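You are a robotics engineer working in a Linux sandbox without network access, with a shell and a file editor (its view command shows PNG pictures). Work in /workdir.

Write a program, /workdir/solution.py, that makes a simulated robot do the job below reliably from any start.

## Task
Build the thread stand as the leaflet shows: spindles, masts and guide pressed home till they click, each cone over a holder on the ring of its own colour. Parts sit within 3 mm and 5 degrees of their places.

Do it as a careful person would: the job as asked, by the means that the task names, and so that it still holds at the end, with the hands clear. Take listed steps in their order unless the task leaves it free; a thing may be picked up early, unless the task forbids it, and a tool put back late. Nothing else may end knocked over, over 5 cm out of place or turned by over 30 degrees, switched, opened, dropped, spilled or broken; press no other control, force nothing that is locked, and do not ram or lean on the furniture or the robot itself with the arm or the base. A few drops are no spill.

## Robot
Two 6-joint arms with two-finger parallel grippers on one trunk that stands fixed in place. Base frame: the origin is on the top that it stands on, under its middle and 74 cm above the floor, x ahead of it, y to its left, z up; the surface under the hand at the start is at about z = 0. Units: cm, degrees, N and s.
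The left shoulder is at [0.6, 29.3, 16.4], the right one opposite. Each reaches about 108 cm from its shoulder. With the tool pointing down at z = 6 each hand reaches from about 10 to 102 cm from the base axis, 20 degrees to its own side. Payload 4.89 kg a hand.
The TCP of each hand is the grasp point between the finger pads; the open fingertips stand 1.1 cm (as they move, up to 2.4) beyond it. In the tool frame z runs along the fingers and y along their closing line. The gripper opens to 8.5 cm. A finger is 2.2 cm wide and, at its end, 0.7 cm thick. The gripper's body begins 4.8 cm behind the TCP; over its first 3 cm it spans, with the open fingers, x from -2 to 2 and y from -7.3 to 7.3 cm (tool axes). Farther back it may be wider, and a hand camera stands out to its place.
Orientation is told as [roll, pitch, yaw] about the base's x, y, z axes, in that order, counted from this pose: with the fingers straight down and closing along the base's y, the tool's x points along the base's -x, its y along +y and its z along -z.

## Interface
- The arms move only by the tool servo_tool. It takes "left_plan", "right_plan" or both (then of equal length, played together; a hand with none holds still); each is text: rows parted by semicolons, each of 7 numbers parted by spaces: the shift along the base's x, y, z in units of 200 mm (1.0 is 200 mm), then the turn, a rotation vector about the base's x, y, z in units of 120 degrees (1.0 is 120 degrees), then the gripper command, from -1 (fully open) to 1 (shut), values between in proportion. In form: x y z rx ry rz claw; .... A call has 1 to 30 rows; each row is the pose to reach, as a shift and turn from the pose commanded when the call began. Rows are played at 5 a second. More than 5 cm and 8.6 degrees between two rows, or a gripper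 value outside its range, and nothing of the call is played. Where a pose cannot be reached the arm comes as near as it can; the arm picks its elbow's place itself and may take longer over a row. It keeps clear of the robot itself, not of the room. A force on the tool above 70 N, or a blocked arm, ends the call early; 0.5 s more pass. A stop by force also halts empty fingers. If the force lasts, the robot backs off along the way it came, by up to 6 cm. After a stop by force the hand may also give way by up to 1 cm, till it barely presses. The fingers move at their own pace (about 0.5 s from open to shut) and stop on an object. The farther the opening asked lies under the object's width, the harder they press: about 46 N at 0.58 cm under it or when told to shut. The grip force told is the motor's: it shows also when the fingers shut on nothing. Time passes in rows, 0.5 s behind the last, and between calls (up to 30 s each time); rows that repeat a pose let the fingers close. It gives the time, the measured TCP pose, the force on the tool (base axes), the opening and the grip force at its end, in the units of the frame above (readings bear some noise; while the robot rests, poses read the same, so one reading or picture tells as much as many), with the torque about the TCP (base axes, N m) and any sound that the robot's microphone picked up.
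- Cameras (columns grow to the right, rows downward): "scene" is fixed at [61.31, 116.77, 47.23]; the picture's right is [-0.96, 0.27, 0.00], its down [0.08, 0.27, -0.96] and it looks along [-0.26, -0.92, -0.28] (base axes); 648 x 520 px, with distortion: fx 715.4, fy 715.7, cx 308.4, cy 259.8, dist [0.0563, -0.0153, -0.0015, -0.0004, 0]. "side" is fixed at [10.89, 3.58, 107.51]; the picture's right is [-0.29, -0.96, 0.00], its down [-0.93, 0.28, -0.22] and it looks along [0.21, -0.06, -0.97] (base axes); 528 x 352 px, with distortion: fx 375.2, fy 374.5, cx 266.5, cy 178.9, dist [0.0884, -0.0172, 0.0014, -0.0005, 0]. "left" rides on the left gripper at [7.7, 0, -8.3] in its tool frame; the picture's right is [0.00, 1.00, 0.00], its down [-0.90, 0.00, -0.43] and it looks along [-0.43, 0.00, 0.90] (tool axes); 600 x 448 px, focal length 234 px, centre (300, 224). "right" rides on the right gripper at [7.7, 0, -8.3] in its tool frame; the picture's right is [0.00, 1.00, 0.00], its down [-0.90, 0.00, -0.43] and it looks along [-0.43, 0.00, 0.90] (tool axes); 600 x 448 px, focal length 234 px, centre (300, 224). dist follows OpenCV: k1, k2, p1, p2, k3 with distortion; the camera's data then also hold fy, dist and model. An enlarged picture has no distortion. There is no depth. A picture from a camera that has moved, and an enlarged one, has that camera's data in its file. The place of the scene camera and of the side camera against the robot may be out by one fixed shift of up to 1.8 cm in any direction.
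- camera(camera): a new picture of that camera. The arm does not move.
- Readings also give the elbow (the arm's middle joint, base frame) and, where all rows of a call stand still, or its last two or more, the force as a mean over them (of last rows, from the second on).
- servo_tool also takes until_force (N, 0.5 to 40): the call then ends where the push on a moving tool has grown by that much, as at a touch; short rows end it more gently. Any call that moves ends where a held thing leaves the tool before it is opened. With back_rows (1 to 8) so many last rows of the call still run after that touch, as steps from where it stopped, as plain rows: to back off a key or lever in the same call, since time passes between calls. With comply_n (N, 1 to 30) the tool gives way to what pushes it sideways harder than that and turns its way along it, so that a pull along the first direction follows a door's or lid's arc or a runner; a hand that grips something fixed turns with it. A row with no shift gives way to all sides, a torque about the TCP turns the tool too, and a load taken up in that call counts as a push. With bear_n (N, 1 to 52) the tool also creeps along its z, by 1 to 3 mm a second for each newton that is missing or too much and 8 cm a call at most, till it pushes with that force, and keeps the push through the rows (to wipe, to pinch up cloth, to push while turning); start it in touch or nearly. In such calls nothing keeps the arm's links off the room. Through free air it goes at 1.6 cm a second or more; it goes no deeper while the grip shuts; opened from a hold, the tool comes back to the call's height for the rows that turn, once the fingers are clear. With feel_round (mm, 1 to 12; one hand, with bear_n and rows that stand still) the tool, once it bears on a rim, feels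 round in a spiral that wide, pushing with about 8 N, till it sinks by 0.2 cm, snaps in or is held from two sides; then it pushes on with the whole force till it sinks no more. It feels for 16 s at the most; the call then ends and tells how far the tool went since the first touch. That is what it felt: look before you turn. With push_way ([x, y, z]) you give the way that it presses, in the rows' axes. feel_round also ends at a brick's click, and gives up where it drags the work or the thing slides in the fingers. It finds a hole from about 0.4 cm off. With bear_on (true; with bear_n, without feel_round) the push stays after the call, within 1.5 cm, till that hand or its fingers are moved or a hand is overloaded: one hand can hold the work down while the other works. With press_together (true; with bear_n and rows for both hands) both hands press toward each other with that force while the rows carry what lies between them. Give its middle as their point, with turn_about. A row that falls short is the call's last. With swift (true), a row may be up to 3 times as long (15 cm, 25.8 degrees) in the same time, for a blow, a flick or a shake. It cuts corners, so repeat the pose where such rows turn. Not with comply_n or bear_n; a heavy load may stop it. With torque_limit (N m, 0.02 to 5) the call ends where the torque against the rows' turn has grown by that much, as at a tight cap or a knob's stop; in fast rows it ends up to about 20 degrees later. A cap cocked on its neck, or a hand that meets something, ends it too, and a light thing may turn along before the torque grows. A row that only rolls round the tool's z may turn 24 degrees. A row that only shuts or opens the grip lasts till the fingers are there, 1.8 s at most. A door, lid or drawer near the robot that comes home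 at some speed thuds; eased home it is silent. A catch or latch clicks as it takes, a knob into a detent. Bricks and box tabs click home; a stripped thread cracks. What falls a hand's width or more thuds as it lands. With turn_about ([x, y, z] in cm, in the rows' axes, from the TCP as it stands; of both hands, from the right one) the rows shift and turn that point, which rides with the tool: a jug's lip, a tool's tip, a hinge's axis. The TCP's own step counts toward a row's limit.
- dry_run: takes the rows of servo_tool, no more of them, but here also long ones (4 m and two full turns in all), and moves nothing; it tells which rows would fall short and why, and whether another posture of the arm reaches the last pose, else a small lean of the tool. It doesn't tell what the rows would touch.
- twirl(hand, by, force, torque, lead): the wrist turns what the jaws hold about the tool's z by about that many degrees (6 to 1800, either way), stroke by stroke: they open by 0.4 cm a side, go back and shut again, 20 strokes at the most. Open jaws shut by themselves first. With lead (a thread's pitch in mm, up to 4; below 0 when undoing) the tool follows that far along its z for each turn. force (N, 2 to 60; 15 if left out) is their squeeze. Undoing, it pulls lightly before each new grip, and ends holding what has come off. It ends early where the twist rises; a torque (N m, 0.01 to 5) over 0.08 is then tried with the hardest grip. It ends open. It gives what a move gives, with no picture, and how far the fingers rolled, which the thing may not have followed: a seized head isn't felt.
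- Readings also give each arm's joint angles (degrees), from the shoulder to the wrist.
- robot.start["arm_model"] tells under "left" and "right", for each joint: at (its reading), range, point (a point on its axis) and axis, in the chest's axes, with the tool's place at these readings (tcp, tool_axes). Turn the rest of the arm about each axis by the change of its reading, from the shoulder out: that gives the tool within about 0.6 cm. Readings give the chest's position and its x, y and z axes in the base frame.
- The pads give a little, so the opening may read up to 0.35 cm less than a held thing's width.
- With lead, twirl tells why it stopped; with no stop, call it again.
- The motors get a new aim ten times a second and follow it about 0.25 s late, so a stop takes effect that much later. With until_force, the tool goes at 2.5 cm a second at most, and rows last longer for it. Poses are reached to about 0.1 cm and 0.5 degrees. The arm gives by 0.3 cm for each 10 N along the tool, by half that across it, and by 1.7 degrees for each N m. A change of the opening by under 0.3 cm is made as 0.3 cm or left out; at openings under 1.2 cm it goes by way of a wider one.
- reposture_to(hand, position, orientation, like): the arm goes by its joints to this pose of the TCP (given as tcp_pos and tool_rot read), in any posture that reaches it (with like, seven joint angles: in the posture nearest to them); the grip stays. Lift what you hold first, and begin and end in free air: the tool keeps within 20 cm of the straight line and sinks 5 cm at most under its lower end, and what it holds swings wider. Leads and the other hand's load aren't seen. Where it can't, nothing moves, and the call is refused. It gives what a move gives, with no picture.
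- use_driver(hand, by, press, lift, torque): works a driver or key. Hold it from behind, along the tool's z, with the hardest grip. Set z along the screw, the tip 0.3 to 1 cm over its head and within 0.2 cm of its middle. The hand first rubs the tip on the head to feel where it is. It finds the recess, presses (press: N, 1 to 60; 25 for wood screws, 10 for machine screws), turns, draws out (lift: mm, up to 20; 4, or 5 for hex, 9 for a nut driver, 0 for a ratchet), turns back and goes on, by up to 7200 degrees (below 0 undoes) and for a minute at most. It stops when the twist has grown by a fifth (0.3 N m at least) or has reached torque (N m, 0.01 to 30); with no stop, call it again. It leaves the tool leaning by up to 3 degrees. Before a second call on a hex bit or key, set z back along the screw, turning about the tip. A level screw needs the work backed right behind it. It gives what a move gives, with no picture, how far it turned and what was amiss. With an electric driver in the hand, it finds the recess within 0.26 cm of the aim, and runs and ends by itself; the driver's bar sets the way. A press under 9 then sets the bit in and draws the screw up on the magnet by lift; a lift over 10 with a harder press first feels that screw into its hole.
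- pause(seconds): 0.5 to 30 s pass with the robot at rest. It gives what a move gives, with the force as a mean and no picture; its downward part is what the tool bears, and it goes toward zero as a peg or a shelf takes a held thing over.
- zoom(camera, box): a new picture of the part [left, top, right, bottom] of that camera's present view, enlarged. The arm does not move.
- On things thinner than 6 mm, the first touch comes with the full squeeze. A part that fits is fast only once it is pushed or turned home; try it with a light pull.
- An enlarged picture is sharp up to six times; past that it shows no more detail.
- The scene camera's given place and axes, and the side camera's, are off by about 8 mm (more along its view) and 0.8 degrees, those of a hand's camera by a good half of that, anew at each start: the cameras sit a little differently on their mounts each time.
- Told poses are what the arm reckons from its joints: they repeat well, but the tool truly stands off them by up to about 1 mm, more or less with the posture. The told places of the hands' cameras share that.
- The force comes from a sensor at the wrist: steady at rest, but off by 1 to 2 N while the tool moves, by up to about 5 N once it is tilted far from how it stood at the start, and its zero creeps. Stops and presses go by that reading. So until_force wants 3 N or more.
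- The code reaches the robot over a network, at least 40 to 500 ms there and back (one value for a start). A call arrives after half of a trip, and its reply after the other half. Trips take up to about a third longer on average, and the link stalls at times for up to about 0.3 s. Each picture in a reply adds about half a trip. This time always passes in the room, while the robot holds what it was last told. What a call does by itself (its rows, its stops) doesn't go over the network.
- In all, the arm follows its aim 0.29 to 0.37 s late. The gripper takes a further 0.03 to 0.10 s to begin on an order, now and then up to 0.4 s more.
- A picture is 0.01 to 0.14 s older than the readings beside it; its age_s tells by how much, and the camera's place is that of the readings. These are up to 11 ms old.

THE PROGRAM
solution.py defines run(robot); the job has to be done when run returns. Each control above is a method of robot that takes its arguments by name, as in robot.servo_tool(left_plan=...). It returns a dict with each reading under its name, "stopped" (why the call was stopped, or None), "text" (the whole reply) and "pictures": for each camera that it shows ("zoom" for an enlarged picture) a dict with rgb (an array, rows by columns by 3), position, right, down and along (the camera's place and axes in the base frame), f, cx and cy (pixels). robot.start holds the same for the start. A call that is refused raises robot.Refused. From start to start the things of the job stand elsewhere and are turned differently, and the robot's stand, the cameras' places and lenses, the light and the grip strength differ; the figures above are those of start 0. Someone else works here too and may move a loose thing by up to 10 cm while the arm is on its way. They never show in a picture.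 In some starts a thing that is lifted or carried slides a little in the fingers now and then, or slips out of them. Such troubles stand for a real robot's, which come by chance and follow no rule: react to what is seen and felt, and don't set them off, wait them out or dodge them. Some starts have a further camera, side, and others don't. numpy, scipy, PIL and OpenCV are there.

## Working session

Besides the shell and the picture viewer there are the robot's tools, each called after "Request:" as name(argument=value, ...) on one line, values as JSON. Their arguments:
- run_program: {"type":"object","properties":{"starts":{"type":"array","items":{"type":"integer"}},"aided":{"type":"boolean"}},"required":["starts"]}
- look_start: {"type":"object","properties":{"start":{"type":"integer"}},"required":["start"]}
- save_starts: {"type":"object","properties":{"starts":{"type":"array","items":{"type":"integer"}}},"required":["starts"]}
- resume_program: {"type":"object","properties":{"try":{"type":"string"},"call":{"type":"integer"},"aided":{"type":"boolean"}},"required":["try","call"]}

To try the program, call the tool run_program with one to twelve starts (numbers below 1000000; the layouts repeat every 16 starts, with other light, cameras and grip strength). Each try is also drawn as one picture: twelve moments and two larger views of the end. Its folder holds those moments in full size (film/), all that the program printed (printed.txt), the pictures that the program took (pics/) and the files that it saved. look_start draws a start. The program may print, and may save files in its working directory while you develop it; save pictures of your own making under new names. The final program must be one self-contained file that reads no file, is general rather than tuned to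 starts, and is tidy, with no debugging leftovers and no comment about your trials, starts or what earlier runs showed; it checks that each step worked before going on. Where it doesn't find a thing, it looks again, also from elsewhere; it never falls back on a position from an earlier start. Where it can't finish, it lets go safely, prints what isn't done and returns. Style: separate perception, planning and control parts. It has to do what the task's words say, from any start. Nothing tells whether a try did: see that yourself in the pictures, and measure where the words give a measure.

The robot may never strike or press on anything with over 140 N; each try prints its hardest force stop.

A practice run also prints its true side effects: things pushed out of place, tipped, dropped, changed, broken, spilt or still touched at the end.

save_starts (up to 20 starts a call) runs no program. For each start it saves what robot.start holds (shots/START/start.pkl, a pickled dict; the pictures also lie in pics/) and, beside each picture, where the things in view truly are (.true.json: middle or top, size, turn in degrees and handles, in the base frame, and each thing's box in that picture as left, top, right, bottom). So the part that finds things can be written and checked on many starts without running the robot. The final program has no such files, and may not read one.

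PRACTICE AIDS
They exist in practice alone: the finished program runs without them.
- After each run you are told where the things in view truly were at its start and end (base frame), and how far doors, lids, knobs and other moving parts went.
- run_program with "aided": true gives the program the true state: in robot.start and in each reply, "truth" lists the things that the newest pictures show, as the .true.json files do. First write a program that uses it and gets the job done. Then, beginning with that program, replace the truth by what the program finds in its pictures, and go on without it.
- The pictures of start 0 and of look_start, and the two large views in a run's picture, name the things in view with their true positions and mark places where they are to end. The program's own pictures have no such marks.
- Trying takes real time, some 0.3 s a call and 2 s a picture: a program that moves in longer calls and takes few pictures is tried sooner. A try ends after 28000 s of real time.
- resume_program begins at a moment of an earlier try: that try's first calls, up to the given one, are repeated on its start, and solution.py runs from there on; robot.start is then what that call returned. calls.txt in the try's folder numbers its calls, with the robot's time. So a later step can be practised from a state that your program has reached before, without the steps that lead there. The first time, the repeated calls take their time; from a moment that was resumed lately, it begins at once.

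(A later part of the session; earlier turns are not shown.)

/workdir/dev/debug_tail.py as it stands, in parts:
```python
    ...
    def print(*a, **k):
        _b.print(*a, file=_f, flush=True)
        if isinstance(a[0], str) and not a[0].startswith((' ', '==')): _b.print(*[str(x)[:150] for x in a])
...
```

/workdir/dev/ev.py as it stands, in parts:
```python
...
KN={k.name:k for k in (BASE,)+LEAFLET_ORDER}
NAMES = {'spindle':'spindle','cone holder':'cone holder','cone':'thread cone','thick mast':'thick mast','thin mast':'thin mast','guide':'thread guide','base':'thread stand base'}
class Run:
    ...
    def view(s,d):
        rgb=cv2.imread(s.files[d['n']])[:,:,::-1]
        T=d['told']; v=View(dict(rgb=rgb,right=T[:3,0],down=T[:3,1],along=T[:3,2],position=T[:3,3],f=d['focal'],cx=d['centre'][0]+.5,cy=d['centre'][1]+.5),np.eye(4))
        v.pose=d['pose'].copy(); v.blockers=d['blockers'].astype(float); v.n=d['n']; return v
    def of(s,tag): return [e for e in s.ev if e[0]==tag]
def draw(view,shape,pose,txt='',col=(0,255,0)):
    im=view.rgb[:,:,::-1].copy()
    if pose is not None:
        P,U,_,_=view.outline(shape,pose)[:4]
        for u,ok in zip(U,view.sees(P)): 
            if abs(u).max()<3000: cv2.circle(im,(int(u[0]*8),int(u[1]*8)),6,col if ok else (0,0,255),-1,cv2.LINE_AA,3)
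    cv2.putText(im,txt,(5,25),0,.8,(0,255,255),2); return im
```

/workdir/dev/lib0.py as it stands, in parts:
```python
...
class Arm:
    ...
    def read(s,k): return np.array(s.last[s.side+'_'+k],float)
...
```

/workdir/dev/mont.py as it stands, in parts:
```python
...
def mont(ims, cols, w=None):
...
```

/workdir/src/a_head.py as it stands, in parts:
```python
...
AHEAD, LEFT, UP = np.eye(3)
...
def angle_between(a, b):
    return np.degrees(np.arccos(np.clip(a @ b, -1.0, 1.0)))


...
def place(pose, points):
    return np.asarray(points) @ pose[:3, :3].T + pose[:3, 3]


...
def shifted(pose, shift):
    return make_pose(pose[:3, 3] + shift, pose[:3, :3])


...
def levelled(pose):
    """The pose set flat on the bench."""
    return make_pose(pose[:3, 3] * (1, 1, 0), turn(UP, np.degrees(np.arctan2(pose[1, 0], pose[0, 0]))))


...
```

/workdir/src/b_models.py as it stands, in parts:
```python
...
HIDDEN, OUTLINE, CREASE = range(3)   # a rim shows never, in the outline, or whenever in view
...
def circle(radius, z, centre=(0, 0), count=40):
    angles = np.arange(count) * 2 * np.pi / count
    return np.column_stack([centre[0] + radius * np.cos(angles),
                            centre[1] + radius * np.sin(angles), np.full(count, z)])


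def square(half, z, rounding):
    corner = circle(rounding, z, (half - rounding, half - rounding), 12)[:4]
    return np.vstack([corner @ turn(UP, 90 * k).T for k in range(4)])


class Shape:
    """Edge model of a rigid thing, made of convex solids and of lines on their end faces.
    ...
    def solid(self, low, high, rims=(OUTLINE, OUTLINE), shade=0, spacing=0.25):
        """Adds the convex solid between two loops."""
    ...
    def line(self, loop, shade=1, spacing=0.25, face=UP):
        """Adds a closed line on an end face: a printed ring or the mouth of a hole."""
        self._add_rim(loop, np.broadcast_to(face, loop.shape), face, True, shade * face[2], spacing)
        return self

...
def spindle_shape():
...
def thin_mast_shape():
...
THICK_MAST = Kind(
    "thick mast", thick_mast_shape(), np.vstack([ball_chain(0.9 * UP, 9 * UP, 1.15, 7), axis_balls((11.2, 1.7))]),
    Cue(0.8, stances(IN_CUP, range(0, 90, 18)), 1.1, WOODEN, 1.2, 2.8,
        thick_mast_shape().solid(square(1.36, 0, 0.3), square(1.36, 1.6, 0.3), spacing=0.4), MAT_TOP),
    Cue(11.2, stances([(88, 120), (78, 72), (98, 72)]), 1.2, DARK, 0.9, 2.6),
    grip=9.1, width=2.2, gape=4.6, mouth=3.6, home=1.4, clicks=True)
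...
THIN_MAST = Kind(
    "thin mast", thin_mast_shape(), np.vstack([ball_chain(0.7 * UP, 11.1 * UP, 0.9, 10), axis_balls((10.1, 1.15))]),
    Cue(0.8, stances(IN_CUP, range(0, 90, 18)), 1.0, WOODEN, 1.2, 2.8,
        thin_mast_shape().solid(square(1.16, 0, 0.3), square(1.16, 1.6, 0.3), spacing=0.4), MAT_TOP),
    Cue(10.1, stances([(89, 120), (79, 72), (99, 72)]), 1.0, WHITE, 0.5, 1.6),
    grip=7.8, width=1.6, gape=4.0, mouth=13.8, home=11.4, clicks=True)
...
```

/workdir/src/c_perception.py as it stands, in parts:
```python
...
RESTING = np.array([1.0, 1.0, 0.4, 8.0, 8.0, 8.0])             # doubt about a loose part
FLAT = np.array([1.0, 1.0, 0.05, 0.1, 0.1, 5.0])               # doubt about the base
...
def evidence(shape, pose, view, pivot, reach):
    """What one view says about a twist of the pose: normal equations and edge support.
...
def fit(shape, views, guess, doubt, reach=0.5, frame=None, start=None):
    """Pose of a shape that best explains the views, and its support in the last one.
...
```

```bash
cd /workdir && for s in 1 2 4 5 6 7; do echo "---- $s"; grep -v "recognise" runs/008_start$s/log.txt | grep -B4 -v -E "^(  |==)" | cut -c1-250 | grep -v side_view | head -60; done
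```

```text
---- 1
    #171 right {'until_force': 5}  [31.32, 6.63, 6.31] F [-0.8, -0.5, 2.9] op 3.2 
    #172 right {'until_force': 5} stop [31.32, 6.63, 6.31] F [-0.5, 0.3, 1.4] op 3.2 
  #176 sees_seated cone holder sup 0.42 moved [-0.03  0.1   0.01  0.75  1.45 -3.22] [31.23  6.64  4.42] tilt 1.6 ERR [0.03 0.04 0.02] true tilt 0
NOT SEEN SEATED
--
    #206 right {'until_force': 6}  [17.81, -18.1, 4.29] F [-0.5, 0.9, 1.1] op 5.62 
  #207 confirm cone holder sup 0.72 moved [ 0.06  0.01 -0.06 -0.23 -0.43  1.01] [ 18.41 -18.12   2.33] tilt 19.6 ERR [ 0.01 -0.02  0.03] true tilt 19
  #208 grip right op 3.16 posture [ 40.42  24.19   4.32  -0.67  -6.76 -22.45] in hand [-0.6  -0.    2.51] [ 0.27  0.   -0.96]
    #210 right {} stop [21.79, -14.73, 17.26] F [-0.7, -0.1, 0.8] op 0.0 {'heard': 'thud', 'stopped in row 4 (right hand)': 'the held thing left the tool; the commanded pose is now the measured one'}
cone holder on the yellow ring: the part has slipped from the fingers
--
    #233 right {'until_force': 5} stop [23.81, -5.07, 6.4] F [-0.1, 0.2, 0.7] op 3.2 
  #237 sees_seated cone holder sup 0.64 moved [-0.02  0.01 -0.   -0.05 -0.21  3.  ] [24.05 -4.99  4.4 ] tilt 0.3 ERR [ 0.05 -0.09  0.  ] true tilt 0
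== cone holder on the blue ring  (#237 t=374 real=514)
cone holder on the blue ring: it is nowhere to be seen
cone holder on the blue ring: it is nowhere to be seen
cone holder on the blue ring: it is nowhere to be seen
cone holder on the blue ring: it is nowhere to be seen
cone holder on the blue ring: it is nowhere to be seen
cone holder on the blue ring: it is nowhere to be seen
cone holder on the blue ring: it is nowhere to be seen
cone holder on the blue ring: it is nowhere to be seen
Stopped: the cone holder on the blue ring could not be set.
END calls 839 t 997.4 real 1262
---- 2
    #208 right {'until_force': 5}  [21.79, 4.35, 6.52] F [0.1, -0.6, 1.1] op 3.19 
    #209 right {'until_force': 5} stop [21.79, 4.36, 6.31] F [-0.5, -0.1, 1.3] op 3.19 
  #213 sees_seated cone holder sup 0.33 moved [ 0.14  0.13 -0.04  2.17 -0.93 -1.65] [21.92  4.44  4.32] tilt 2.4 ERR [ 0.02  0.04 -0.08] true tilt 0
NOT SEEN SEATED
--
    #406 right {'until_force': 5} stop [26.72, -0.31, 21.79] F [0.0, -1.0, 1.5] op 1.56 
    #407 right {'until_force': 12} stop [26.74, -0.29, 21.79] F [-0.1, -0.7, 1.5] op 1.56 
    #408 right {'until_force': 22} stop [26.77, -0.3, 21.77] F [0.8, 1.1, 2.5] op 1.56 
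    #409 right {'until_force': 32}  [26.77, -0.29, 21.1] F [-3.9, -6.2, 29.2] op 1.56 {'heard': 'snap'}
thin mast: the right arm fell short of a pose
  #475 confirm thin mast sup 0.20 moved [ 0.05 -0.05 -0.63  4.32 -1.06 -0.8 ] [52.53 19.02  5.52] tilt 4.9 ERR [ 25.83  19.42 -11.78] true tilt 0 dyaw -2.0
thin mast: it is no longer where it was seen
thin mast: it is nowhere to be seen
thin mast: it is nowhere to be seen
thin mast: it is nowhere to be seen
thin mast: it is nowhere to be seen
thin mast: it is nowhere to be seen
thin mast: it is nowhere to be seen
Stopped: the thin mast could not be set.
END calls 903 t 1529.1 real 1837
---- 4
    #154 right {'until_force': 5} stop [45.85, -5.61, 8.85] F [-0.1, 0.0, 1.1] op 0.81 
    #155 right {'until_force': 12} stop [45.82, -5.66, 8.72] F [-0.2, 0.0, 0.9] op 0.81 {'heard': 'snap'}
== cone holder on the blue ring  (#160 t=210 real=292)
  #164 confirm cone holder sup 0.07 moved [ 0.25 -0.03  0.    1.08 -4.4   0.61] [ 29.77 -32.73   2.83] tilt 5.0 ERR [ 3.57 -5.33  0.23] true tilt 0
cone holder on the blue ring: it is no longer where it was seen
--
  #346 sees_seated cone sup 0.81 moved [ 0.07 -0.06  0.05  0.03 -0.43 -3.46] [35.44  3.03  6.55] tilt 0.4 ERR [0.04 0.03 0.05] true tilt 0
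== cone on the red ring  (#346 t=487 real=656)
  #349 confirm cone sup 0.43 moved [ 0.25 -0.16 -0.13 -2.04 -0.25  4.73] [43.67 14.83  5.92] tilt 2.8 ERR [-0.03 -0.17  0.02] true tilt 0
cone on the red ring: it is no longer where it was seen
--
    #468 left {'until_force': 5} stop [40.53, -1.37, 25.8] F [0.4, -0.3, 0.2] op 2.39 
    #469 left {'until_force': 12} stop [40.54, -1.37, 25.8] F [0.2, -0.1, 0.6] op 2.39 
    #470 left {'until_force': 22} stop [40.53, -1.35, 25.8] F [0.0, 0.3, 1.6] op 2.39 
    #471 left {'until_force': 32} stop [40.54, -1.38, 25.65] F [0.3, 0.8, 1.9] op 2.39 {'heard': 'snap'}
The thread stand is built.
END calls 475 t 680.2 real 945
---- 5
    #209 right {'until_force': 5}  [27.68, 5.03, 7.96] F [0.0, 0.1, 0.3] op 2.76 
    #210 right {'until_force': 5} stop [27.66, 5.02, 7.96] F [-0.4, -0.1, 1.0] op 2.76 
  #214 sees_seated cone holder sup 0.23 moved [ 0.06  0.37 -0.11  5.99 -0.05  0.74] [27.69  5.2   4.3 ] tilt 6.0 ERR [-0.01  0.1  -0.1 ] true tilt 0
NOT SEEN SEATED
--
    #294 left {'until_force': 6}  [46.11, 24.79, 8.36] F [-1.4, 0.0, 0.0] op 7.44 
  #295 confirm cone sup 0.72 moved [ 0.   -0.   -0.05 -0.02 -0.    0.67] [46.12 24.79  5.97] tilt 0.6 ERR [ 0.02 -0.01  0.07] true tilt 0
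  #296 grip left op 4.49 posture [ -5.55  41.6    8.39   0.03   0.36 -28.25] in hand [-0.01 -0.    2.22] [ 0.01  0.   -1.  ]
    #299 left {} stop [43.71, 16.98, 21.71] F [-1.1, 1.0, -0.4] op 0.0 {'heard': 'thud', 'stopped in row 4 (left hand)': 'the held thing left the tool; the commanded pose is now the measured one'}
cone on the green ring: the part has slipped from the fingers
--
    #460 left {'until_force': 5} stop [33.13, 0.83, 25.85] F [-0.6, 1.4, 1.3] op 2.4 
    #461 left {'until_force': 12} stop [33.16, 0.81, 25.84] F [-1.1, 1.3, 1.6] op 2.4 
    #462 left {'until_force': 22} stop [33.18, 0.82, 25.85] F [-1.2, 0.8, 1.9] op 2.4 
    #463 left {'until_force': 32} stop [33.18, 0.82, 25.72] F [-1.9, 1.3, -0.3] op 2.4 {'heard': 'snap'}
The thread stand is built.
END calls 467 t 658.3 real 945
---- 6
    #344 left {'until_force': 6}  [35.96, 18.45, 8.35] F [-0.2, 0.1, 0.2] op 7.39 
  #345 confirm cone sup 0.77 moved [ 0.02  0.   -0.08 -0.05  0.03  2.25] [35.98 18.51  5.94] tilt 0.5 ERR [-0.02  0.01  0.04] true tilt 0
  #346 grip left op 4.45 posture [-17.44  35.72   8.38   0.19  -0.21   3.54] in hand [-0.01  0.07  2.24] [ 0.01 -0.   -1.  ]
    #348 left {} stop [35.92, 18.46, 25.74] F [0.0, 0.1, -0.5] op 0.19 {'heard': 'thud', 'stopped in row 5 (left hand)': 'the held thing left the tool; the commanded pose is now the measured one'}
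cone on the red ring: the part has slipped from the fingers
--
    #367 left {'until_force': 6}  [35.03, 17.95, 8.31] F [-0.4, 0.2, 0.5] op 7.39 
  #368 confirm cone sup 0.81 moved [ 0.01  0.   -0.06 -0.05  0.01  0.77] [35.04 17.93  5.94] tilt 0.5 ERR [0.04 0.03 0.04] true tilt 0
  #369 grip left op 4.45 posture [-18.69  35.19   8.34  -0.    -0.2    0.89] in hand [-0.03 -0.01  2.2 ] [ 0.01 -0.   -1.  ]
    #371 left {} stop [34.97, 17.94, 25.74] F [-0.1, -0.2, -0.2] op 0.06 {'heard': 'thud', 'stopped in row 5 (left hand)': 'the held thing left the tool; the commanded pose is now the measured one'}
cone on the red ring: the part has slipped from the fingers
cone on the red ring: it is nowhere to be seen
cone on the red ring: it is nowhere to be seen
cone on the red ring: it is nowhere to be seen
cone on the red ring: it is nowhere to be seen
cone on the red ring: it is nowhere to be seen
cone on the red ring: it is nowhere to be seen
Stopped: the cone on the red ring could not be set.
END calls 705 t 1038.7 real 1349
---- 7
    #202 right {'until_force': 5}  [20.55, -3.45, 6.26] F [-0.5, -0.7, 2.7] op 3.23 
    #203 right {'until_force': 5} stop [20.57, -3.45, 6.26] F [0.0, 0.3, 0.1] op 3.23 
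  #207 sees_seated cone holder sup 0.33 moved [-0.    0.01  0.04 -0.4   0.9  -0.92] [20.38 -3.46  4.42] tilt 1.0 ERR [-0.02 -0.06  0.02] true tilt 0
NOT SEEN SEATED
--
    #428 left {'until_force': 10} stop [25.95, 1.15, 27.51] F [-0.8, -1.1, 0.1] op 2.43 
    #429 left {'bear_n': 10, 'feel_round': 5, 'push_way': [0, 0, -1]} stop [25.57, 1.14, 26.57] F [-0.1, -2.7, -1.2] op 2.43 {'the left tool went since the first touch': '[-0.4, 0.02, -0.94]', 'stopped in row 3 (left hand)': 'it sank and bears again,
    #430 left {'until_force': 10} stop [25.55, 1.13, 26.57] F [-0.5, -2.0, -0.1] op 2.43 
    #432 left {'until_force': 12} stop [25.56, 1.12, 26.58] F [-0.4, -1.7, 0.0] op 2.43 
guide: it does not go onto its seat
--
  #439 measure_held guide sup 0.71 moved [ 0.35  0.06 -0.25  0.46 -5.22  1.44] [25.58  1.1  27.51] tilt 5.4 ERR [-0.02 -0.   -0.09] true tilt 7 dyaw 0.1
    #442 left {'until_force': 5} stop [25.9, 1.17, 26.18] F [-0.8, -1.8, 1.3] op 2.4 
    #443 left {'until_force': 12} stop [25.92, 1.13, 26.16] F [-1.2, -1.7, 2.0] op 2.4 
    #444 left {'until_force': 22} stop [25.91, 1.11, 25.94] F [-1.8, -1.9, 0.4] op 2.4 {'heard': 'snap'}
The thread stand is built.
END calls 448 t 756.0 real 1114
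```

```bash
cd /workdir/dev && cat mont.py && cat > q1.py <<'E'
from ev import *
ims=[]
for s,n in ((0,213),(5,214),(7,207),(4,349),(3,124),(0,81)):
    r=Run(8,s)
    for e in r.of('fit'):
        if e[3][-1]['n']==n:
            k=KN[e[2]]; sh=k.shape if e[1]=='sees_seated' else (k.standing.in_cup or k.shape)
            for d in e[3]:
                v=r.view(d); sup=evidence(sh,e[8][0],v,e[8][0][:3,3],.1)[2]
                ims.append(draw(v,sh,e[8][0],'%d #%d %.2f'%(s,d['n'],sup)))
mont(ims,4,'a.png') if 0 else None
h=[np.hstack((ims+[np.zeros_like(ims[0])]*4)[i:i+4]) for i in range(0,len(ims),4)]
cv2.imwrite('a.png',cv2.resize(np.vstack(h),None,fx=.8,fy=.8,interpolation=cv2.INTER_AREA))
r=Run(8,2)
for e in r.of('call'):
    if 408<=e[1]<=413: print(e[1],e[2],{k:(v[-70:] if isinstance(v,str) else v) for k,v in e[3].items()},e[4]['right_tcp_pos'],e[4]['right_tool_rot'],e[4]['right_force'],e[4]['right_opening'])
r=Run(8,3)
for e in r.of('call'):
    if 162<=e[1]<=170: print(e[1],e[2],e[4].get('t'),e[4].get('right_tcp_pos'),e[4].get('right_opening'),e[4].get('heard'),[ (t['centre'],t['tilt']) for t in e[4].get('truth',[]) if t['name']=='spindle' and t['centre'][0]>33])
print(e[4].keys()); print(r.of('call')[-2][4]['truth'][:3])
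E
python3 q1.py
```

```text
import cv2, numpy as np, sys
def mont(ims, cols, w=None):
    ims=[cv2.imread(i) if isinstance(i,str) else i for i in ims]
    if w: ims=[cv2.resize(i,(w,int(i.shape[0]*w/i.shape[1])),interpolation=cv2.INTER_AREA) for i in ims]
    H=max(i.shape[0] for i in ims); W=max(i.shape[1] for i in ims)
    rows=(len(ims)+cols-1)//cols
    o=np.zeros((rows*H,cols*W,3),np.uint8)
    for k,i in enumerate(ims):
        r,c=divmod(k,cols); o[r*H:r*H+i.shape[0],c*W:c*W+i.shape[1]]=i
    return o
if __name__=='__main__':
    cv2.imwrite(sys.argv[1],mont(sys.argv[4:],int(sys.argv[2]),int(sys.argv[3]) or None))
408 servo_tool {'right_plan': '00000 1.00000;0.00000 0.00000 -0.06900 0.00000 0.00000 0.00000 1.00000', 'until_force': 22} [26.77, -0.3, 21.77] [-0.1, -0.4, 1.4] [0.8, 1.1, 2.5] 1.56
409 servo_tool {'right_plan': '00000 1.00000;0.00000 0.00000 -0.08900 0.00000 0.00000 0.00000 1.00000', 'until_force': 32} [26.77, -0.29, 21.1] [-0.3, -0.9, 1.4] [-3.9, -6.2, 29.2] 1.56
410 servo_tool {'right_plan': '.00000 0.05882;0.00000 0.00000 0.00000 0.00000 0.00000 0.00000 0.05882'} [26.75, -0.33, 21.09] [-0.2, -0.9, 1.4] [-0.6, -0.6, 0.8] 4.0
411 servo_tool {'right_plan': '00 0.05882;-0.00551 0.00108 0.34924 -0.00000 -0.00000 -0.00000 0.05882'} [26.54, -0.29, 26.97] [-0.7, -0.7, 1.4] [-0.2, 0.1, -0.4] 4.0
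412 servo_tool {'right_plan': '000 0.05882;0.00000 -0.00000 0.20000 -0.00000 0.00000 -0.00000 0.05882'} [26.53, -0.29, 30.96] [-0.7, -0.7, 1.4] [0.4, -0.8, 0.1] 4.0
413 servo_tool {'right_plan': '068 0.05882;0.02805 -1.43550 -0.09800 0.00525 0.04757 -0.01188 0.05882'} [27.08, -28.97, 28.93] [0.2, 4.9, 0.0] [0.5, -0.1, 0.7] 4.0
162 servo_tool 230.8 [34.56, -34.42, 8.23] 0.82 None [([34.5, -34.4, 4.9], 0)]
163 servo_tool 232.1 [34.61, -34.42, 10.68] 0.82 None [([34.5, -34.4, 7.0], 0)]
164 servo_tool 234.0 [34.54, -34.4, 24.03] 0.75 None [([34.5, -34.4, 20.3], 0)]
165 servo_tool 237.4 [35.28, 5.01, 23.89] 0.75 None [([35.0, 5.0, 20.2], 3)]
166 servo_tool 239.1 [35.31, 4.86, 12.98] 0.71 None [([34.9, 4.8, 5.6], 3)]
167 zoom None None None None [([34.9, 4.7, 5.6], 4)]
168 zoom None None None None [([34.9, 4.7, 5.6], 5)]
169 zoom None None None None [([34.9, 4.7, 5.6], 5)]
170 servo_tool 241.0 [35.31, 4.83, 13.26] 0.0 None [([34.9, 4.7, 5.6], 5)]
dict_keys(['stopped', 't', 'left_tcp_pos', 'left_tool_rot', 'left_force', 'left_torque', 'left_opening', 'left_finger_force', 'left_joint angles', 'left_elbow', 'right_tcp_pos', 'right_tool_rot', 'right_force', 'right_torque', 'right_opening', 'right_finger_force', 'right_joint angles', 'right_elbow', "right joints allow a turn about the tool's z of", 'chest position', 'chest axes', 'stopped in row 1 (right hand)', 'truth'])
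[{'name': 'thread stand base', 'centre': [28.4, 4.1, 1.8], 'size': [17.2, 17.2, 3.6], 'yaw': 142.0, 'tilt': 0, 'foot_top_z': [0.0, 3.6]}, {'name': 'cone holder', 'centre': [23.0, -11.5, 2.6], 'size': [3.6, 3.6, 3.6], 'yaw': -170.0, 'tilt': 0, 'foot_top_z': [0.8, 4.4]}, {'name': 'thread cone', 'centre': [45.6, 24.8, 5.9], 'size': [5.6, 5.6, 10.2], 'yaw': -6.0, 'tilt': 0, 'foot_top_z': [0.8, 11.0]}]
```

View /workdir/dev/a.png

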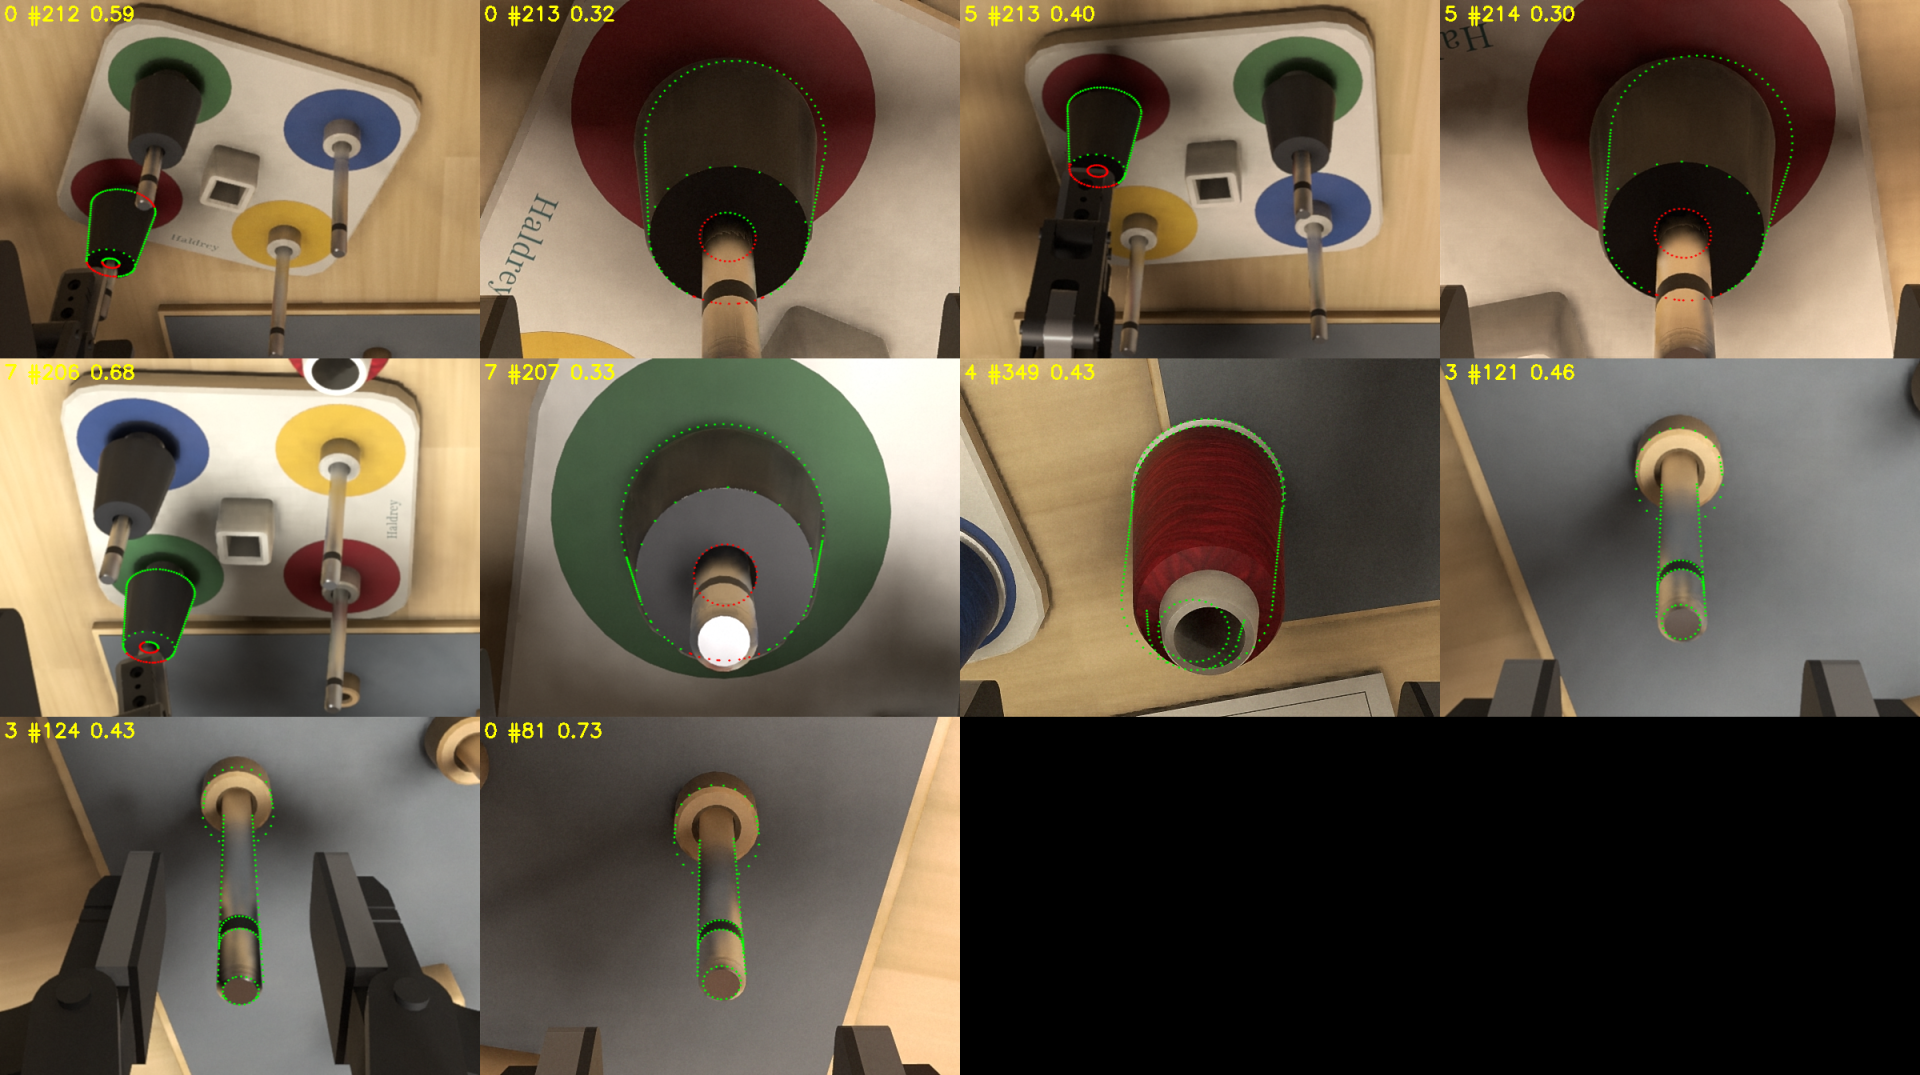

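```bash
cd /workdir/dev && cat > q2.py <<'E'
from ev import *
D={}
for s in range(8):
    r=Run(8,s)
    for e in r.of('fit'):
        if e[1]=='confirm' and len(e[3])==2 and e[2] in('spindle','thick mast','thin mast'):
            k=KN[e[2]]; m=place(e[8][0],k.middle); t=min([t for t in e[9] if t['name']==NAMES[k.name]],key=lambda t:norm(t['centre']-m))
            D.setdefault(e[2],[]).append(([r.view(d) for d in e[3]],e[8][0],t))
def test(name,sh,n=8):
    k=KN[name]; o=[]
    for vs,p,t in D[name][::max(1,len(D[name])//n)]:
        g=shifted(levelled(p),.8*UP); g[:2,3]=t['centre'][:2]
        q,s=fit(sh,vs[::-1],g,RESTING,.3)
        o.append([s,angle_between(q[:3,2],UP),*(place(q,k.middle)-t['centre'])])
    return np.mean(o,0)
for h in (.6,.7,.8,.9,1.0):
    for rad in (.95,1.0): print('spindle',h,rad,test('spindle',spindle_shape().solid(circle(rad,0),circle(rad,h),spacing=.3)))
for nm,f,w in (('thick mast',thick_mast_shape,1.36),('thin mast',thin_mast_shape,1.16)):
    for h in (1.2,1.4,1.6,1.8): print(nm,h,test(nm,f().solid(square(w,0,.3),square(w,h,.3),spacing=.4)))
E
python3 q2.py; grep -h "confirm th\|confirm guide" ../runs/008_*/log.txt | cut -c1-200
```

```text
spindle 0.6 0.95 [ 0.77  0.63  0.02 -0.01 -0.08]
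spindle 0.6 1.0 [ 0.81  0.1   0.04 -0.01 -0.06]
spindle 0.7 0.95 [ 0.77  0.61  0.02 -0.01 -0.08]
spindle 0.7 1.0 [ 0.81  0.09  0.04 -0.01 -0.06]
spindle 0.8 0.95 [ 0.77  0.6   0.02 -0.01 -0.07]
spindle 0.8 1.0 [ 0.82  0.08  0.04 -0.01 -0.05]
spindle 0.9 0.95 [ 0.76  0.58  0.02 -0.01 -0.07]
spindle 0.9 1.0 [ 0.82  0.09  0.04 -0.01 -0.05]
spindle 1.0 0.95 [ 0.76  0.54  0.02 -0.01 -0.07]
spindle 1.0 1.0 [ 0.84  0.08  0.03 -0.01 -0.04]
thick mast 1.2 [ 0.68  0.26  0.06 -0.01 -0.21]
thick mast 1.4 [ 0.69  0.25  0.06 -0.01 -0.21]
thick mast 1.6 [ 0.69  0.28  0.06 -0.01 -0.22]
thick mast 1.8 [ 0.69  0.29  0.06 -0.01 -0.22]
thin mast 1.2 [ 0.81  0.07 -0.02 -0.01 -0.01]
thin mast 1.4 [ 0.83  0.08 -0.02 -0.01 -0.01]
thin mast 1.6 [ 0.83  0.09 -0.03 -0.01 -0.01]
thin mast 1.8 [ 0.82  0.09 -0.02 -0.01 -0.02]
  #268 confirm thick mast sup 0.75 moved [-0.06 -0.1   0.21  0.06 -1.04  0.03] [ 44.08 -23.98   6.74] tilt 0.5 ERR [ 0.08  0.02 -0.26] true tilt 0 dyaw -0.1
  #271 confirm thick mast sup 0.64 moved [-0.13 -0.02  0.02 -0.05  0.78  0.08] [ 44.03 -23.99   6.75] tilt 0.3 ERR [ 0.03  0.01 -0.25] true tilt 0 dyaw 0.0
  #392 confirm thin mast sup 0.82 moved [ 0.2  -0.06 -0.01 -0.03 -0.81  0.52] [ 44.01 -34.99   6.72] tilt 0.9 ERR [0.01 0.01 0.02] true tilt 0 dyaw -0.1
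  #395 confirm thin mast sup 0.87 moved [ 0.01 -0.   -0.05  0.02  0.09  0.11] [ 44.04 -34.99   6.67] tilt 0.8 ERR [ 0.04  0.01 -0.03] true tilt 0 dyaw 0.0
  #475 confirm thin mast sup 0.20 moved [ 0.05 -0.05 -0.63  4.32 -1.06 -0.8 ] [52.53 19.02  5.52] tilt 4.9 ERR [ 25.83  19.42 -11.78] true tilt 0 dyaw -2.0
  #278 confirm thick mast sup 0.76 moved [-0.12 -0.21  0.27  0.06 -1.07  0.  ] [ 44.17 -24.02   6.78] tilt 0.5 ERR [ 0.17 -0.02 -0.22] true tilt 0 dyaw 0.1
  #281 confirm thick mast sup 0.62 moved [-0.13  0.01  0.01 -0.06  0.71  0.2 ] [ 44.12 -24.01   6.79] tilt 0.2 ERR [ 0.12 -0.01 -0.21] true tilt 0 dyaw 0.3
  #428 confirm thin mast sup 0.79 moved [ 0.36 -0.12  0.18 -0.1  -2.83  0.7 ] [ 44.16 -35.01   6.88] tilt 2.8 ERR [ 0.16 -0.01  0.18] true tilt 0 dyaw 0.1
  #431 confirm thin mast sup 0.72 moved [-0.14  0.01 -0.15  0.04  1.12 -0.01] [ 44.14 -35.     6.74] tilt 1.7 ERR [ 0.14 -0.    0.04] true tilt 0 dyaw 0.1
  #453 confirm guide sup 0.81 moved [-0.06  0.03 -0.04 -0.55 -0.59  0.05] [11.64 26.01  1.51] tilt 0.4 ERR [-0.06  0.01 -0.09] true tilt 0 dyaw 0.0
  #456 confirm guide sup 0.74 moved [-0.    0.02 -0.01  0.08  0.03  0.  ] [11.64 26.02  1.5 ] tilt 0.3 ERR [-0.06  0.02 -0.1 ] true tilt 0 dyaw 0.0
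  #269 confirm thick mast sup 0.77 moved [-0.1  -0.13  0.3  -0.01 -1.13  0.02] [ 44.08 -24.02   6.8 ] tilt 0.4 ERR [ 0.08 -0.02 -0.2 ] true tilt 0 dyaw -0.1
  #272 confirm thick mast sup 0.67 moved [-0.13 -0.02  0.03 -0.03  0.75 -0.01] [ 44.03 -24.03   6.83] tilt 0.4 ERR [ 0.03 -0.03 -0.17] true tilt 0 dyaw -0.1
  #422 confirm thin mast sup 0.86 moved [ 0.11 -0.01  0.15 -0.03 -1.17 -0.2 ] [ 43.97 -35.     6.8 ] tilt 0.9 ERR [-0.03 -0.    0.1 ] true tilt 0 dyaw -0.1
  #425 confirm thin mast sup 0.89 moved [-0.15 -0.   -0.08  0.    1.07  0.07] [ 43.92 -35.01   6.72] tilt 0.1 ERR [-0.08 -0.01  0.02] true tilt 0 dyaw -0.1
  #446 confirm guide sup 0.71 moved [ 0.02 -0.01  0.01 -0.17 -0.08 -0.07] [23.87 35.07  2.37] tilt 0.3 ERR [-0.03 -0.03 -0.03] true tilt 0 dyaw 0.2
  #449 confirm guide sup 0.70 moved [-0.01  0.02 -0.    0.11  0.07  0.07] [23.86 35.08  2.36] tilt 0.3 ERR [-0.04 -0.02 -0.04] true tilt 0 dyaw 0.3
  #272 confirm thick mast sup 0.78 moved [-0.16 -0.13  0.33 -0.2  -1.32 -0.09] [ 43.29 -27.82   6.76] tilt 0.6 ERR [ 0.09 -0.02 -0.24] true tilt 0 dyaw 0.3
  #275 confirm thick mast sup 0.74 moved [-0.15  0.02  0.02  0.07  0.84  0.  ] [ 43.23 -27.81   6.78] tilt 0.3 ERR [ 0.03 -0.01 -0.22] true tilt 0 dyaw 0.3
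  #263 confirm thick mast sup 0.73 moved [ 0.08 -0.12  0.15  0.31 -0.99  0.55] [ 39.13 -19.03   6.76] tilt 0.7 ERR [ 0.13 -0.03 -0.24] true tilt 0 dyaw -0.0
  #266 confirm thick mast sup 0.75 moved [-0.17  0.   -0.01 -0.04  0.98  0.13] [ 39.07 -19.02   6.76] tilt 0.3 ERR [ 0.07 -0.02 -0.24] true tilt 0 dyaw 0.1
  #388 confirm thin mast sup 0.84 moved [ 0.06 -0.04 -0.01  0.01 -0.06  0.3 ] [ 38.96 -30.02   6.76] tilt 0.1 ERR [-0.04 -0.02  0.06] true tilt 0 dyaw -0.2
  #391 confirm thin mast sup 0.89 moved [ 0.01  0.   -0.1   0.01  0.14  0.11] [ 38.98 -30.02   6.66] tilt 0.1 ERR [-0.02 -0.02 -0.04] true tilt 0 dyaw -0.1
  #412 confirm guide sup 0.68 moved [-0.   -0.04  0.06 -0.27 -0.05  0.04] [18.58 30.59  2.41] tilt 0.4 ERR [-0.02 -0.01  0.01] true tilt 0 dyaw 0.3
  #415 confirm guide sup 0.75 moved [ 0.    0.01 -0.01 -0.02  0.04 -0.01] [18.59 30.6   2.4 ] tilt 0.4 ERR [-0.01  0.    0.  ] true tilt 0 dyaw 0.3
```

```bash
cd /workdir/dev && cat > q3.py <<'E'
exec(open('q2.py').read().split('def test')[0])
ims=[]
for name,sh in (('spindle',spindle_shape().solid(circle(1,0),circle(1,1.0),(OUTLINE,CREASE),spacing=.2).line(circle(.55,1.0))),('thick mast',THICK_MAST.standing.in_cup),('thin mast',THIN_MAST.standing.in_cup)):
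    k=KN[name]
    vs,p,t=D[name][1]
    g=shifted(levelled(p),.8*UP); g[:2,3]=t['centre'][:2]
    q,s=fit(sh,vs[::-1],g,FLAT*(1,1,.02,.1,.1,1),.3)
    for v in vs: ims.append(draw(v,sh,q,'%.2f'%s)[:,170:430])
cv2.imwrite('a.png',cv2.resize(mont(ims,3),None,fx=2,fy=2,interpolation=cv2.INTER_CUBIC))
E
python3 q3.py;  grep -h "measure_held th" ../runs/008_*/log.txt | cut -c1-200
```

```text
  #279 measure_held thick mast sup 0.45 moved [-0.02 -0.02  0.12 -0.26  0.09  0.72] [26.61 -0.4  12.89] tilt 0.5 ERR [ 0.01 -0.   -0.21] true tilt 0 dyaw 1.1
  #403 measure_held thin mast sup 0.75 moved [-0.14  0.03  0.03  0.22  0.94 -0.92] [26.71 -0.38 22.62] tilt 1.0 ERR [ 0.01  0.02 -0.08] true tilt 1 dyaw -1.3
  #289 measure_held thick mast sup 0.58 moved [-0.08 -0.02  0.19  0.24 -0.36 -0.99] [40.48 -1.41 13.05] tilt 0.4 ERR [-0.02 -0.01 -0.05] true tilt 0 dyaw -0.6
  #439 measure_held thin mast sup 0.61 moved [-0.29 -0.02 -0.06  0.04  1.82  0.42] [40.49 -1.41 22.68] tilt 1.4 ERR [ 0.09 -0.01 -0.02] true tilt 1 dyaw 0.3
  #280 measure_held thick mast sup 0.67 moved [-0.03  0.06 -0.2   0.59 -0.21  1.08] [32.86  0.73 12.66] tilt 0.7 ERR [-0.04 -0.07 -0.04] true tilt 1 dyaw 0.3
  #433 measure_held thin mast sup 0.67 moved [ 0.02  0.   -0.19  0.16  0.09  0.02] [32.87  0.73 22.59] tilt 0.4 ERR [-0.03 -0.07 -0.01] true tilt 0 dyaw -0.5
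  #283 measure_held thick mast sup 0.56 moved [-0.09 -0.01  0.22  0.3   0.24  0.5 ] [36.73 -0.22 13.  ] tilt 0.2 ERR [ 0.03 -0.02 -0.  ] true tilt 1 dyaw 0.6
  #274 measure_held thick mast sup 0.43 moved [-0.08  0.01  0.19 -0.22  0.05  2.75] [25.34  1.12 13.06] tilt 0.3 ERR [ 0.04  0.02 -0.04] true tilt 0 dyaw 2.9
  #399 measure_held thin mast sup 0.68 moved [-0.09 -0.05  0.04 -0.24  0.25 -0.41] [25.34  1.06 22.67] tilt 0.4 ERR [-0.06 -0.04 -0.03] true tilt 0 dyaw -0.3
```

View /workdir/dev/a.png

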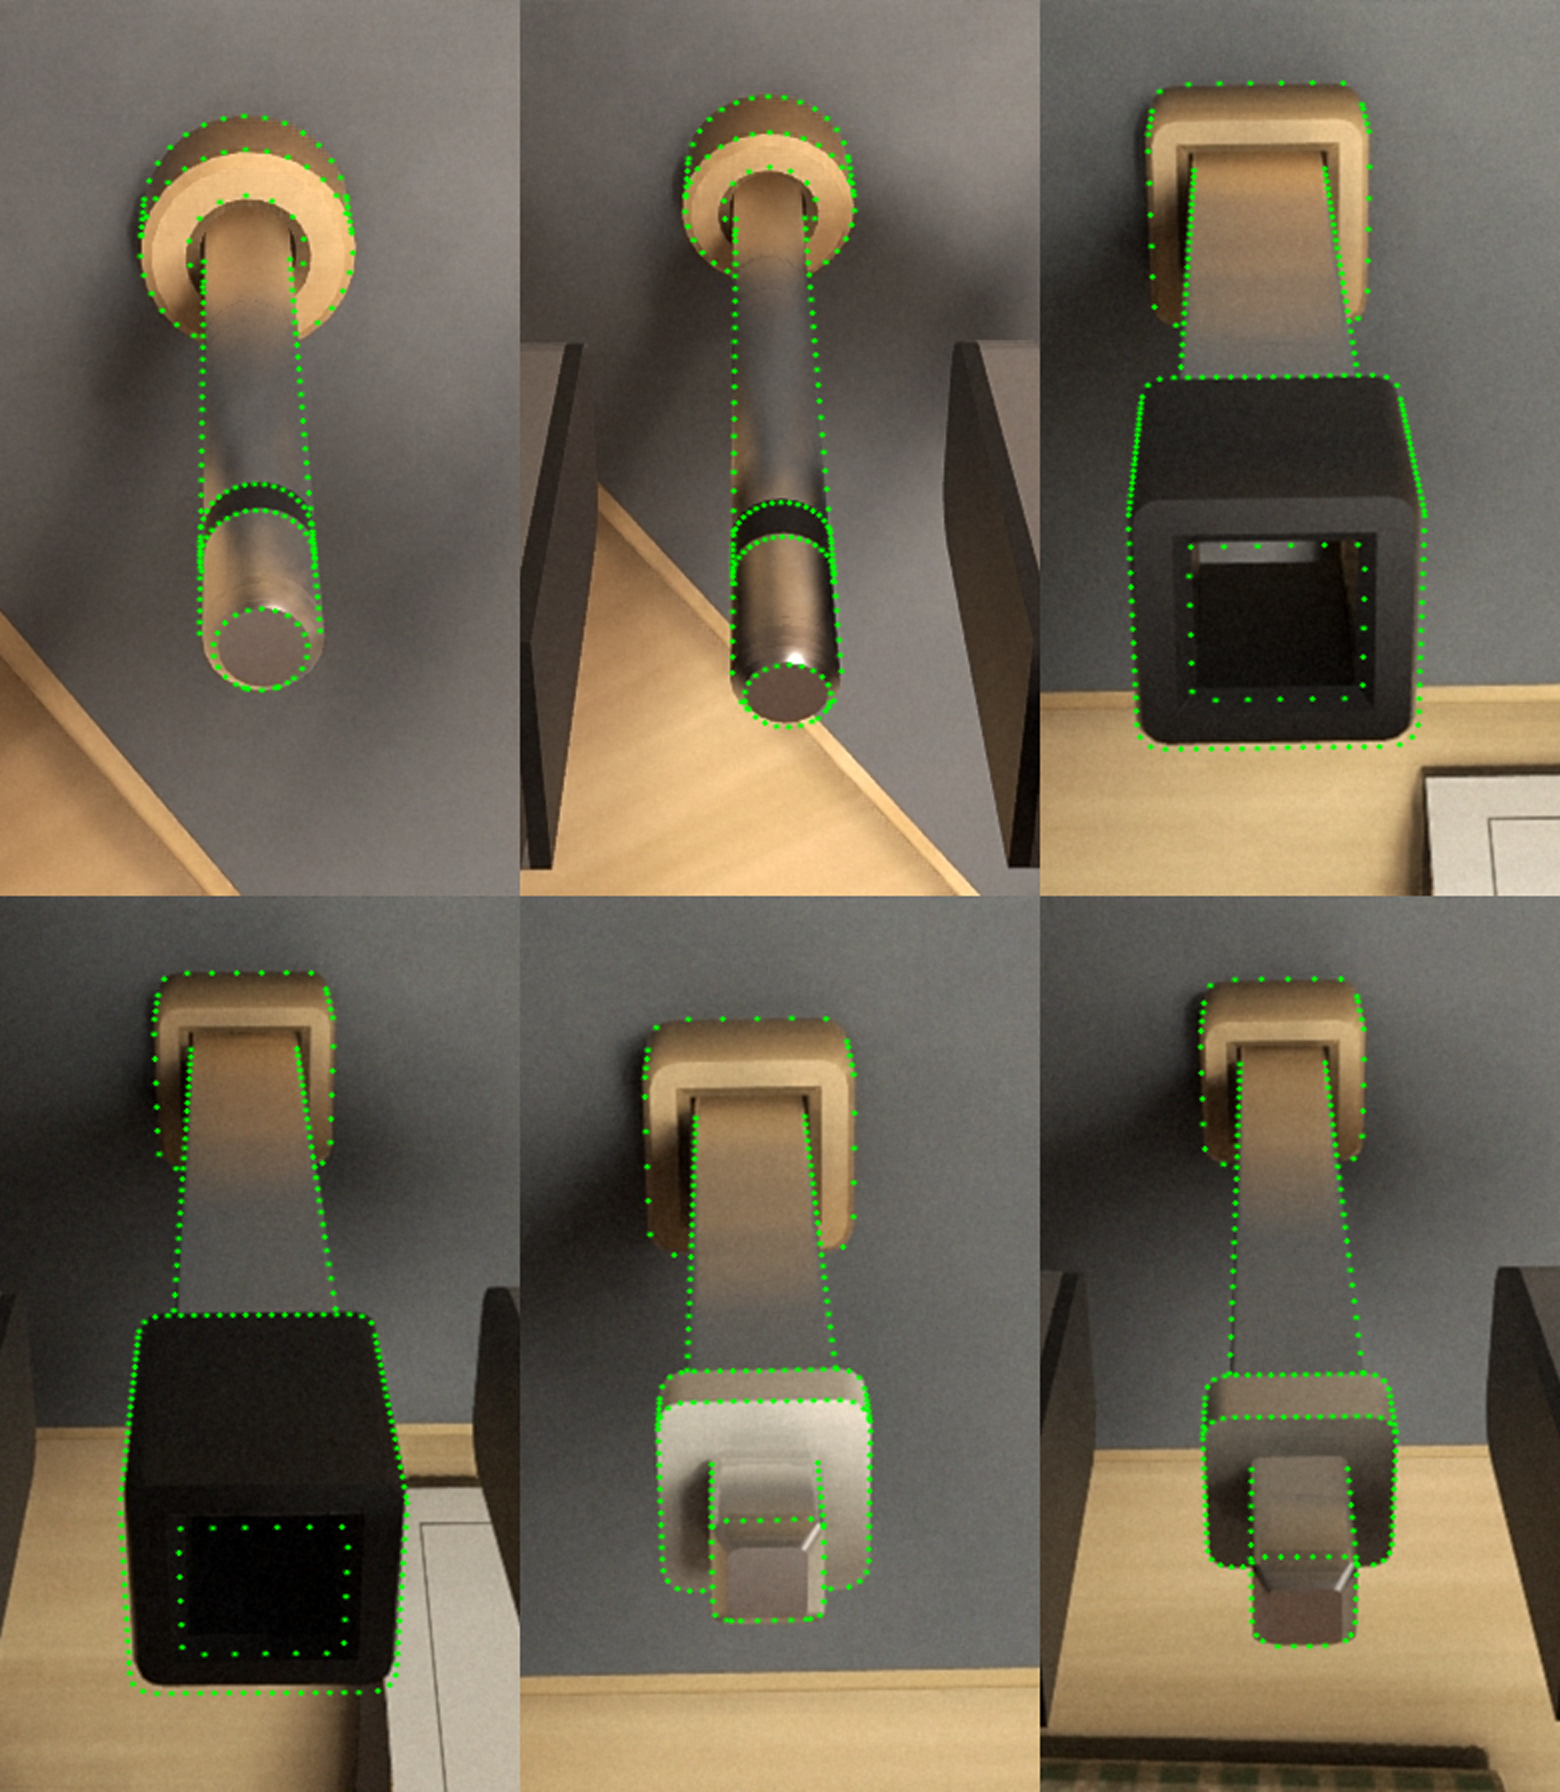

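```bash
cd /workdir/dev && cat > q4.py <<'E'
exec(open('q2.py').read().split('for h in (.6')[0])
def tm(h,r,m,cup=1.36,ch=1.6,b=.8):
    return (Shape().solid(square(b-.1, 0, 0.05), square(b, 0.12, 0.1), spacing=0.1)
            .solid(square(b, 0.12, 0.1), square(b, 10.0, 0.1), (HIDDEN, HIDDEN), spacing=0.3)
            .solid(square(h, 10.0, r), square(h, 12.4, r), shade=1, spacing=0.12)
            .line(square(m, 12.4, 0.02), spacing=0.25).solid(square(cup,0,.3),square(cup,ch,.3),(OUTLINE,CREASE),spacing=.3))
for h in (1.06,1.08,1.1):
    for r in (.15,.25): print(h,r,test('thick mast',tm(h,r,.77)))
for ch in (1.2,1.3,1.4,1.5,1.6): print('cup',ch,test('thick mast',tm(1.08,.2,.77,1.35,ch)),test('thin mast',thin_mast_shape().solid(square(1.15,0,.3),square(1.15,ch,.3),(OUTLINE,CREASE),spacing=.3)))
for m in (.74,.76,.78,.8): print('mouth',m,test('thick mast',tm(1.08,.2,m,1.35,1.4)))
E
python3 q4.py
```

```text
1.06 0.15 [ 0.71  0.31 -0.07 -0.01  0.06]
1.06 0.25 [ 0.61  0.37 -0.08 -0.01  0.08]
1.08 0.15 [ 0.79  0.07 -0.   -0.01 -0.08]
1.08 0.25 [ 0.75  0.11 -0.02 -0.01 -0.04]
1.1 0.15 [ 0.66  0.32  0.07 -0.01 -0.21]
1.1 0.25 [ 0.69  0.19  0.04 -0.01 -0.15]
cup 1.2 [ 0.76  0.1  -0.03 -0.01 -0.05] [ 0.78  0.12 -0.04 -0.01 -0.  ]
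cup 1.3 [ 0.76  0.08 -0.02 -0.01 -0.05] [ 0.78  0.13 -0.03 -0.01 -0.  ]
cup 1.4 [ 0.77  0.07 -0.02 -0.01 -0.05] [ 0.8   0.1  -0.03 -0.01  0.  ]
cup 1.5 [ 0.77  0.07 -0.02 -0.01 -0.05] [ 0.8   0.07 -0.03 -0.01 -0.  ]
cup 1.6 [ 0.77  0.08 -0.02 -0.01 -0.06] [ 0.8   0.1  -0.03 -0.01 -0.01]
mouth 0.74 [ 0.76  0.07 -0.02 -0.01 -0.04]
mouth 0.76 [ 0.77  0.07 -0.02 -0.01 -0.05]
mouth 0.78 [ 0.75  0.07 -0.02 -0.01 -0.06]
mouth 0.8 [ 0.71  0.07 -0.02 -0.01 -0.06]
```

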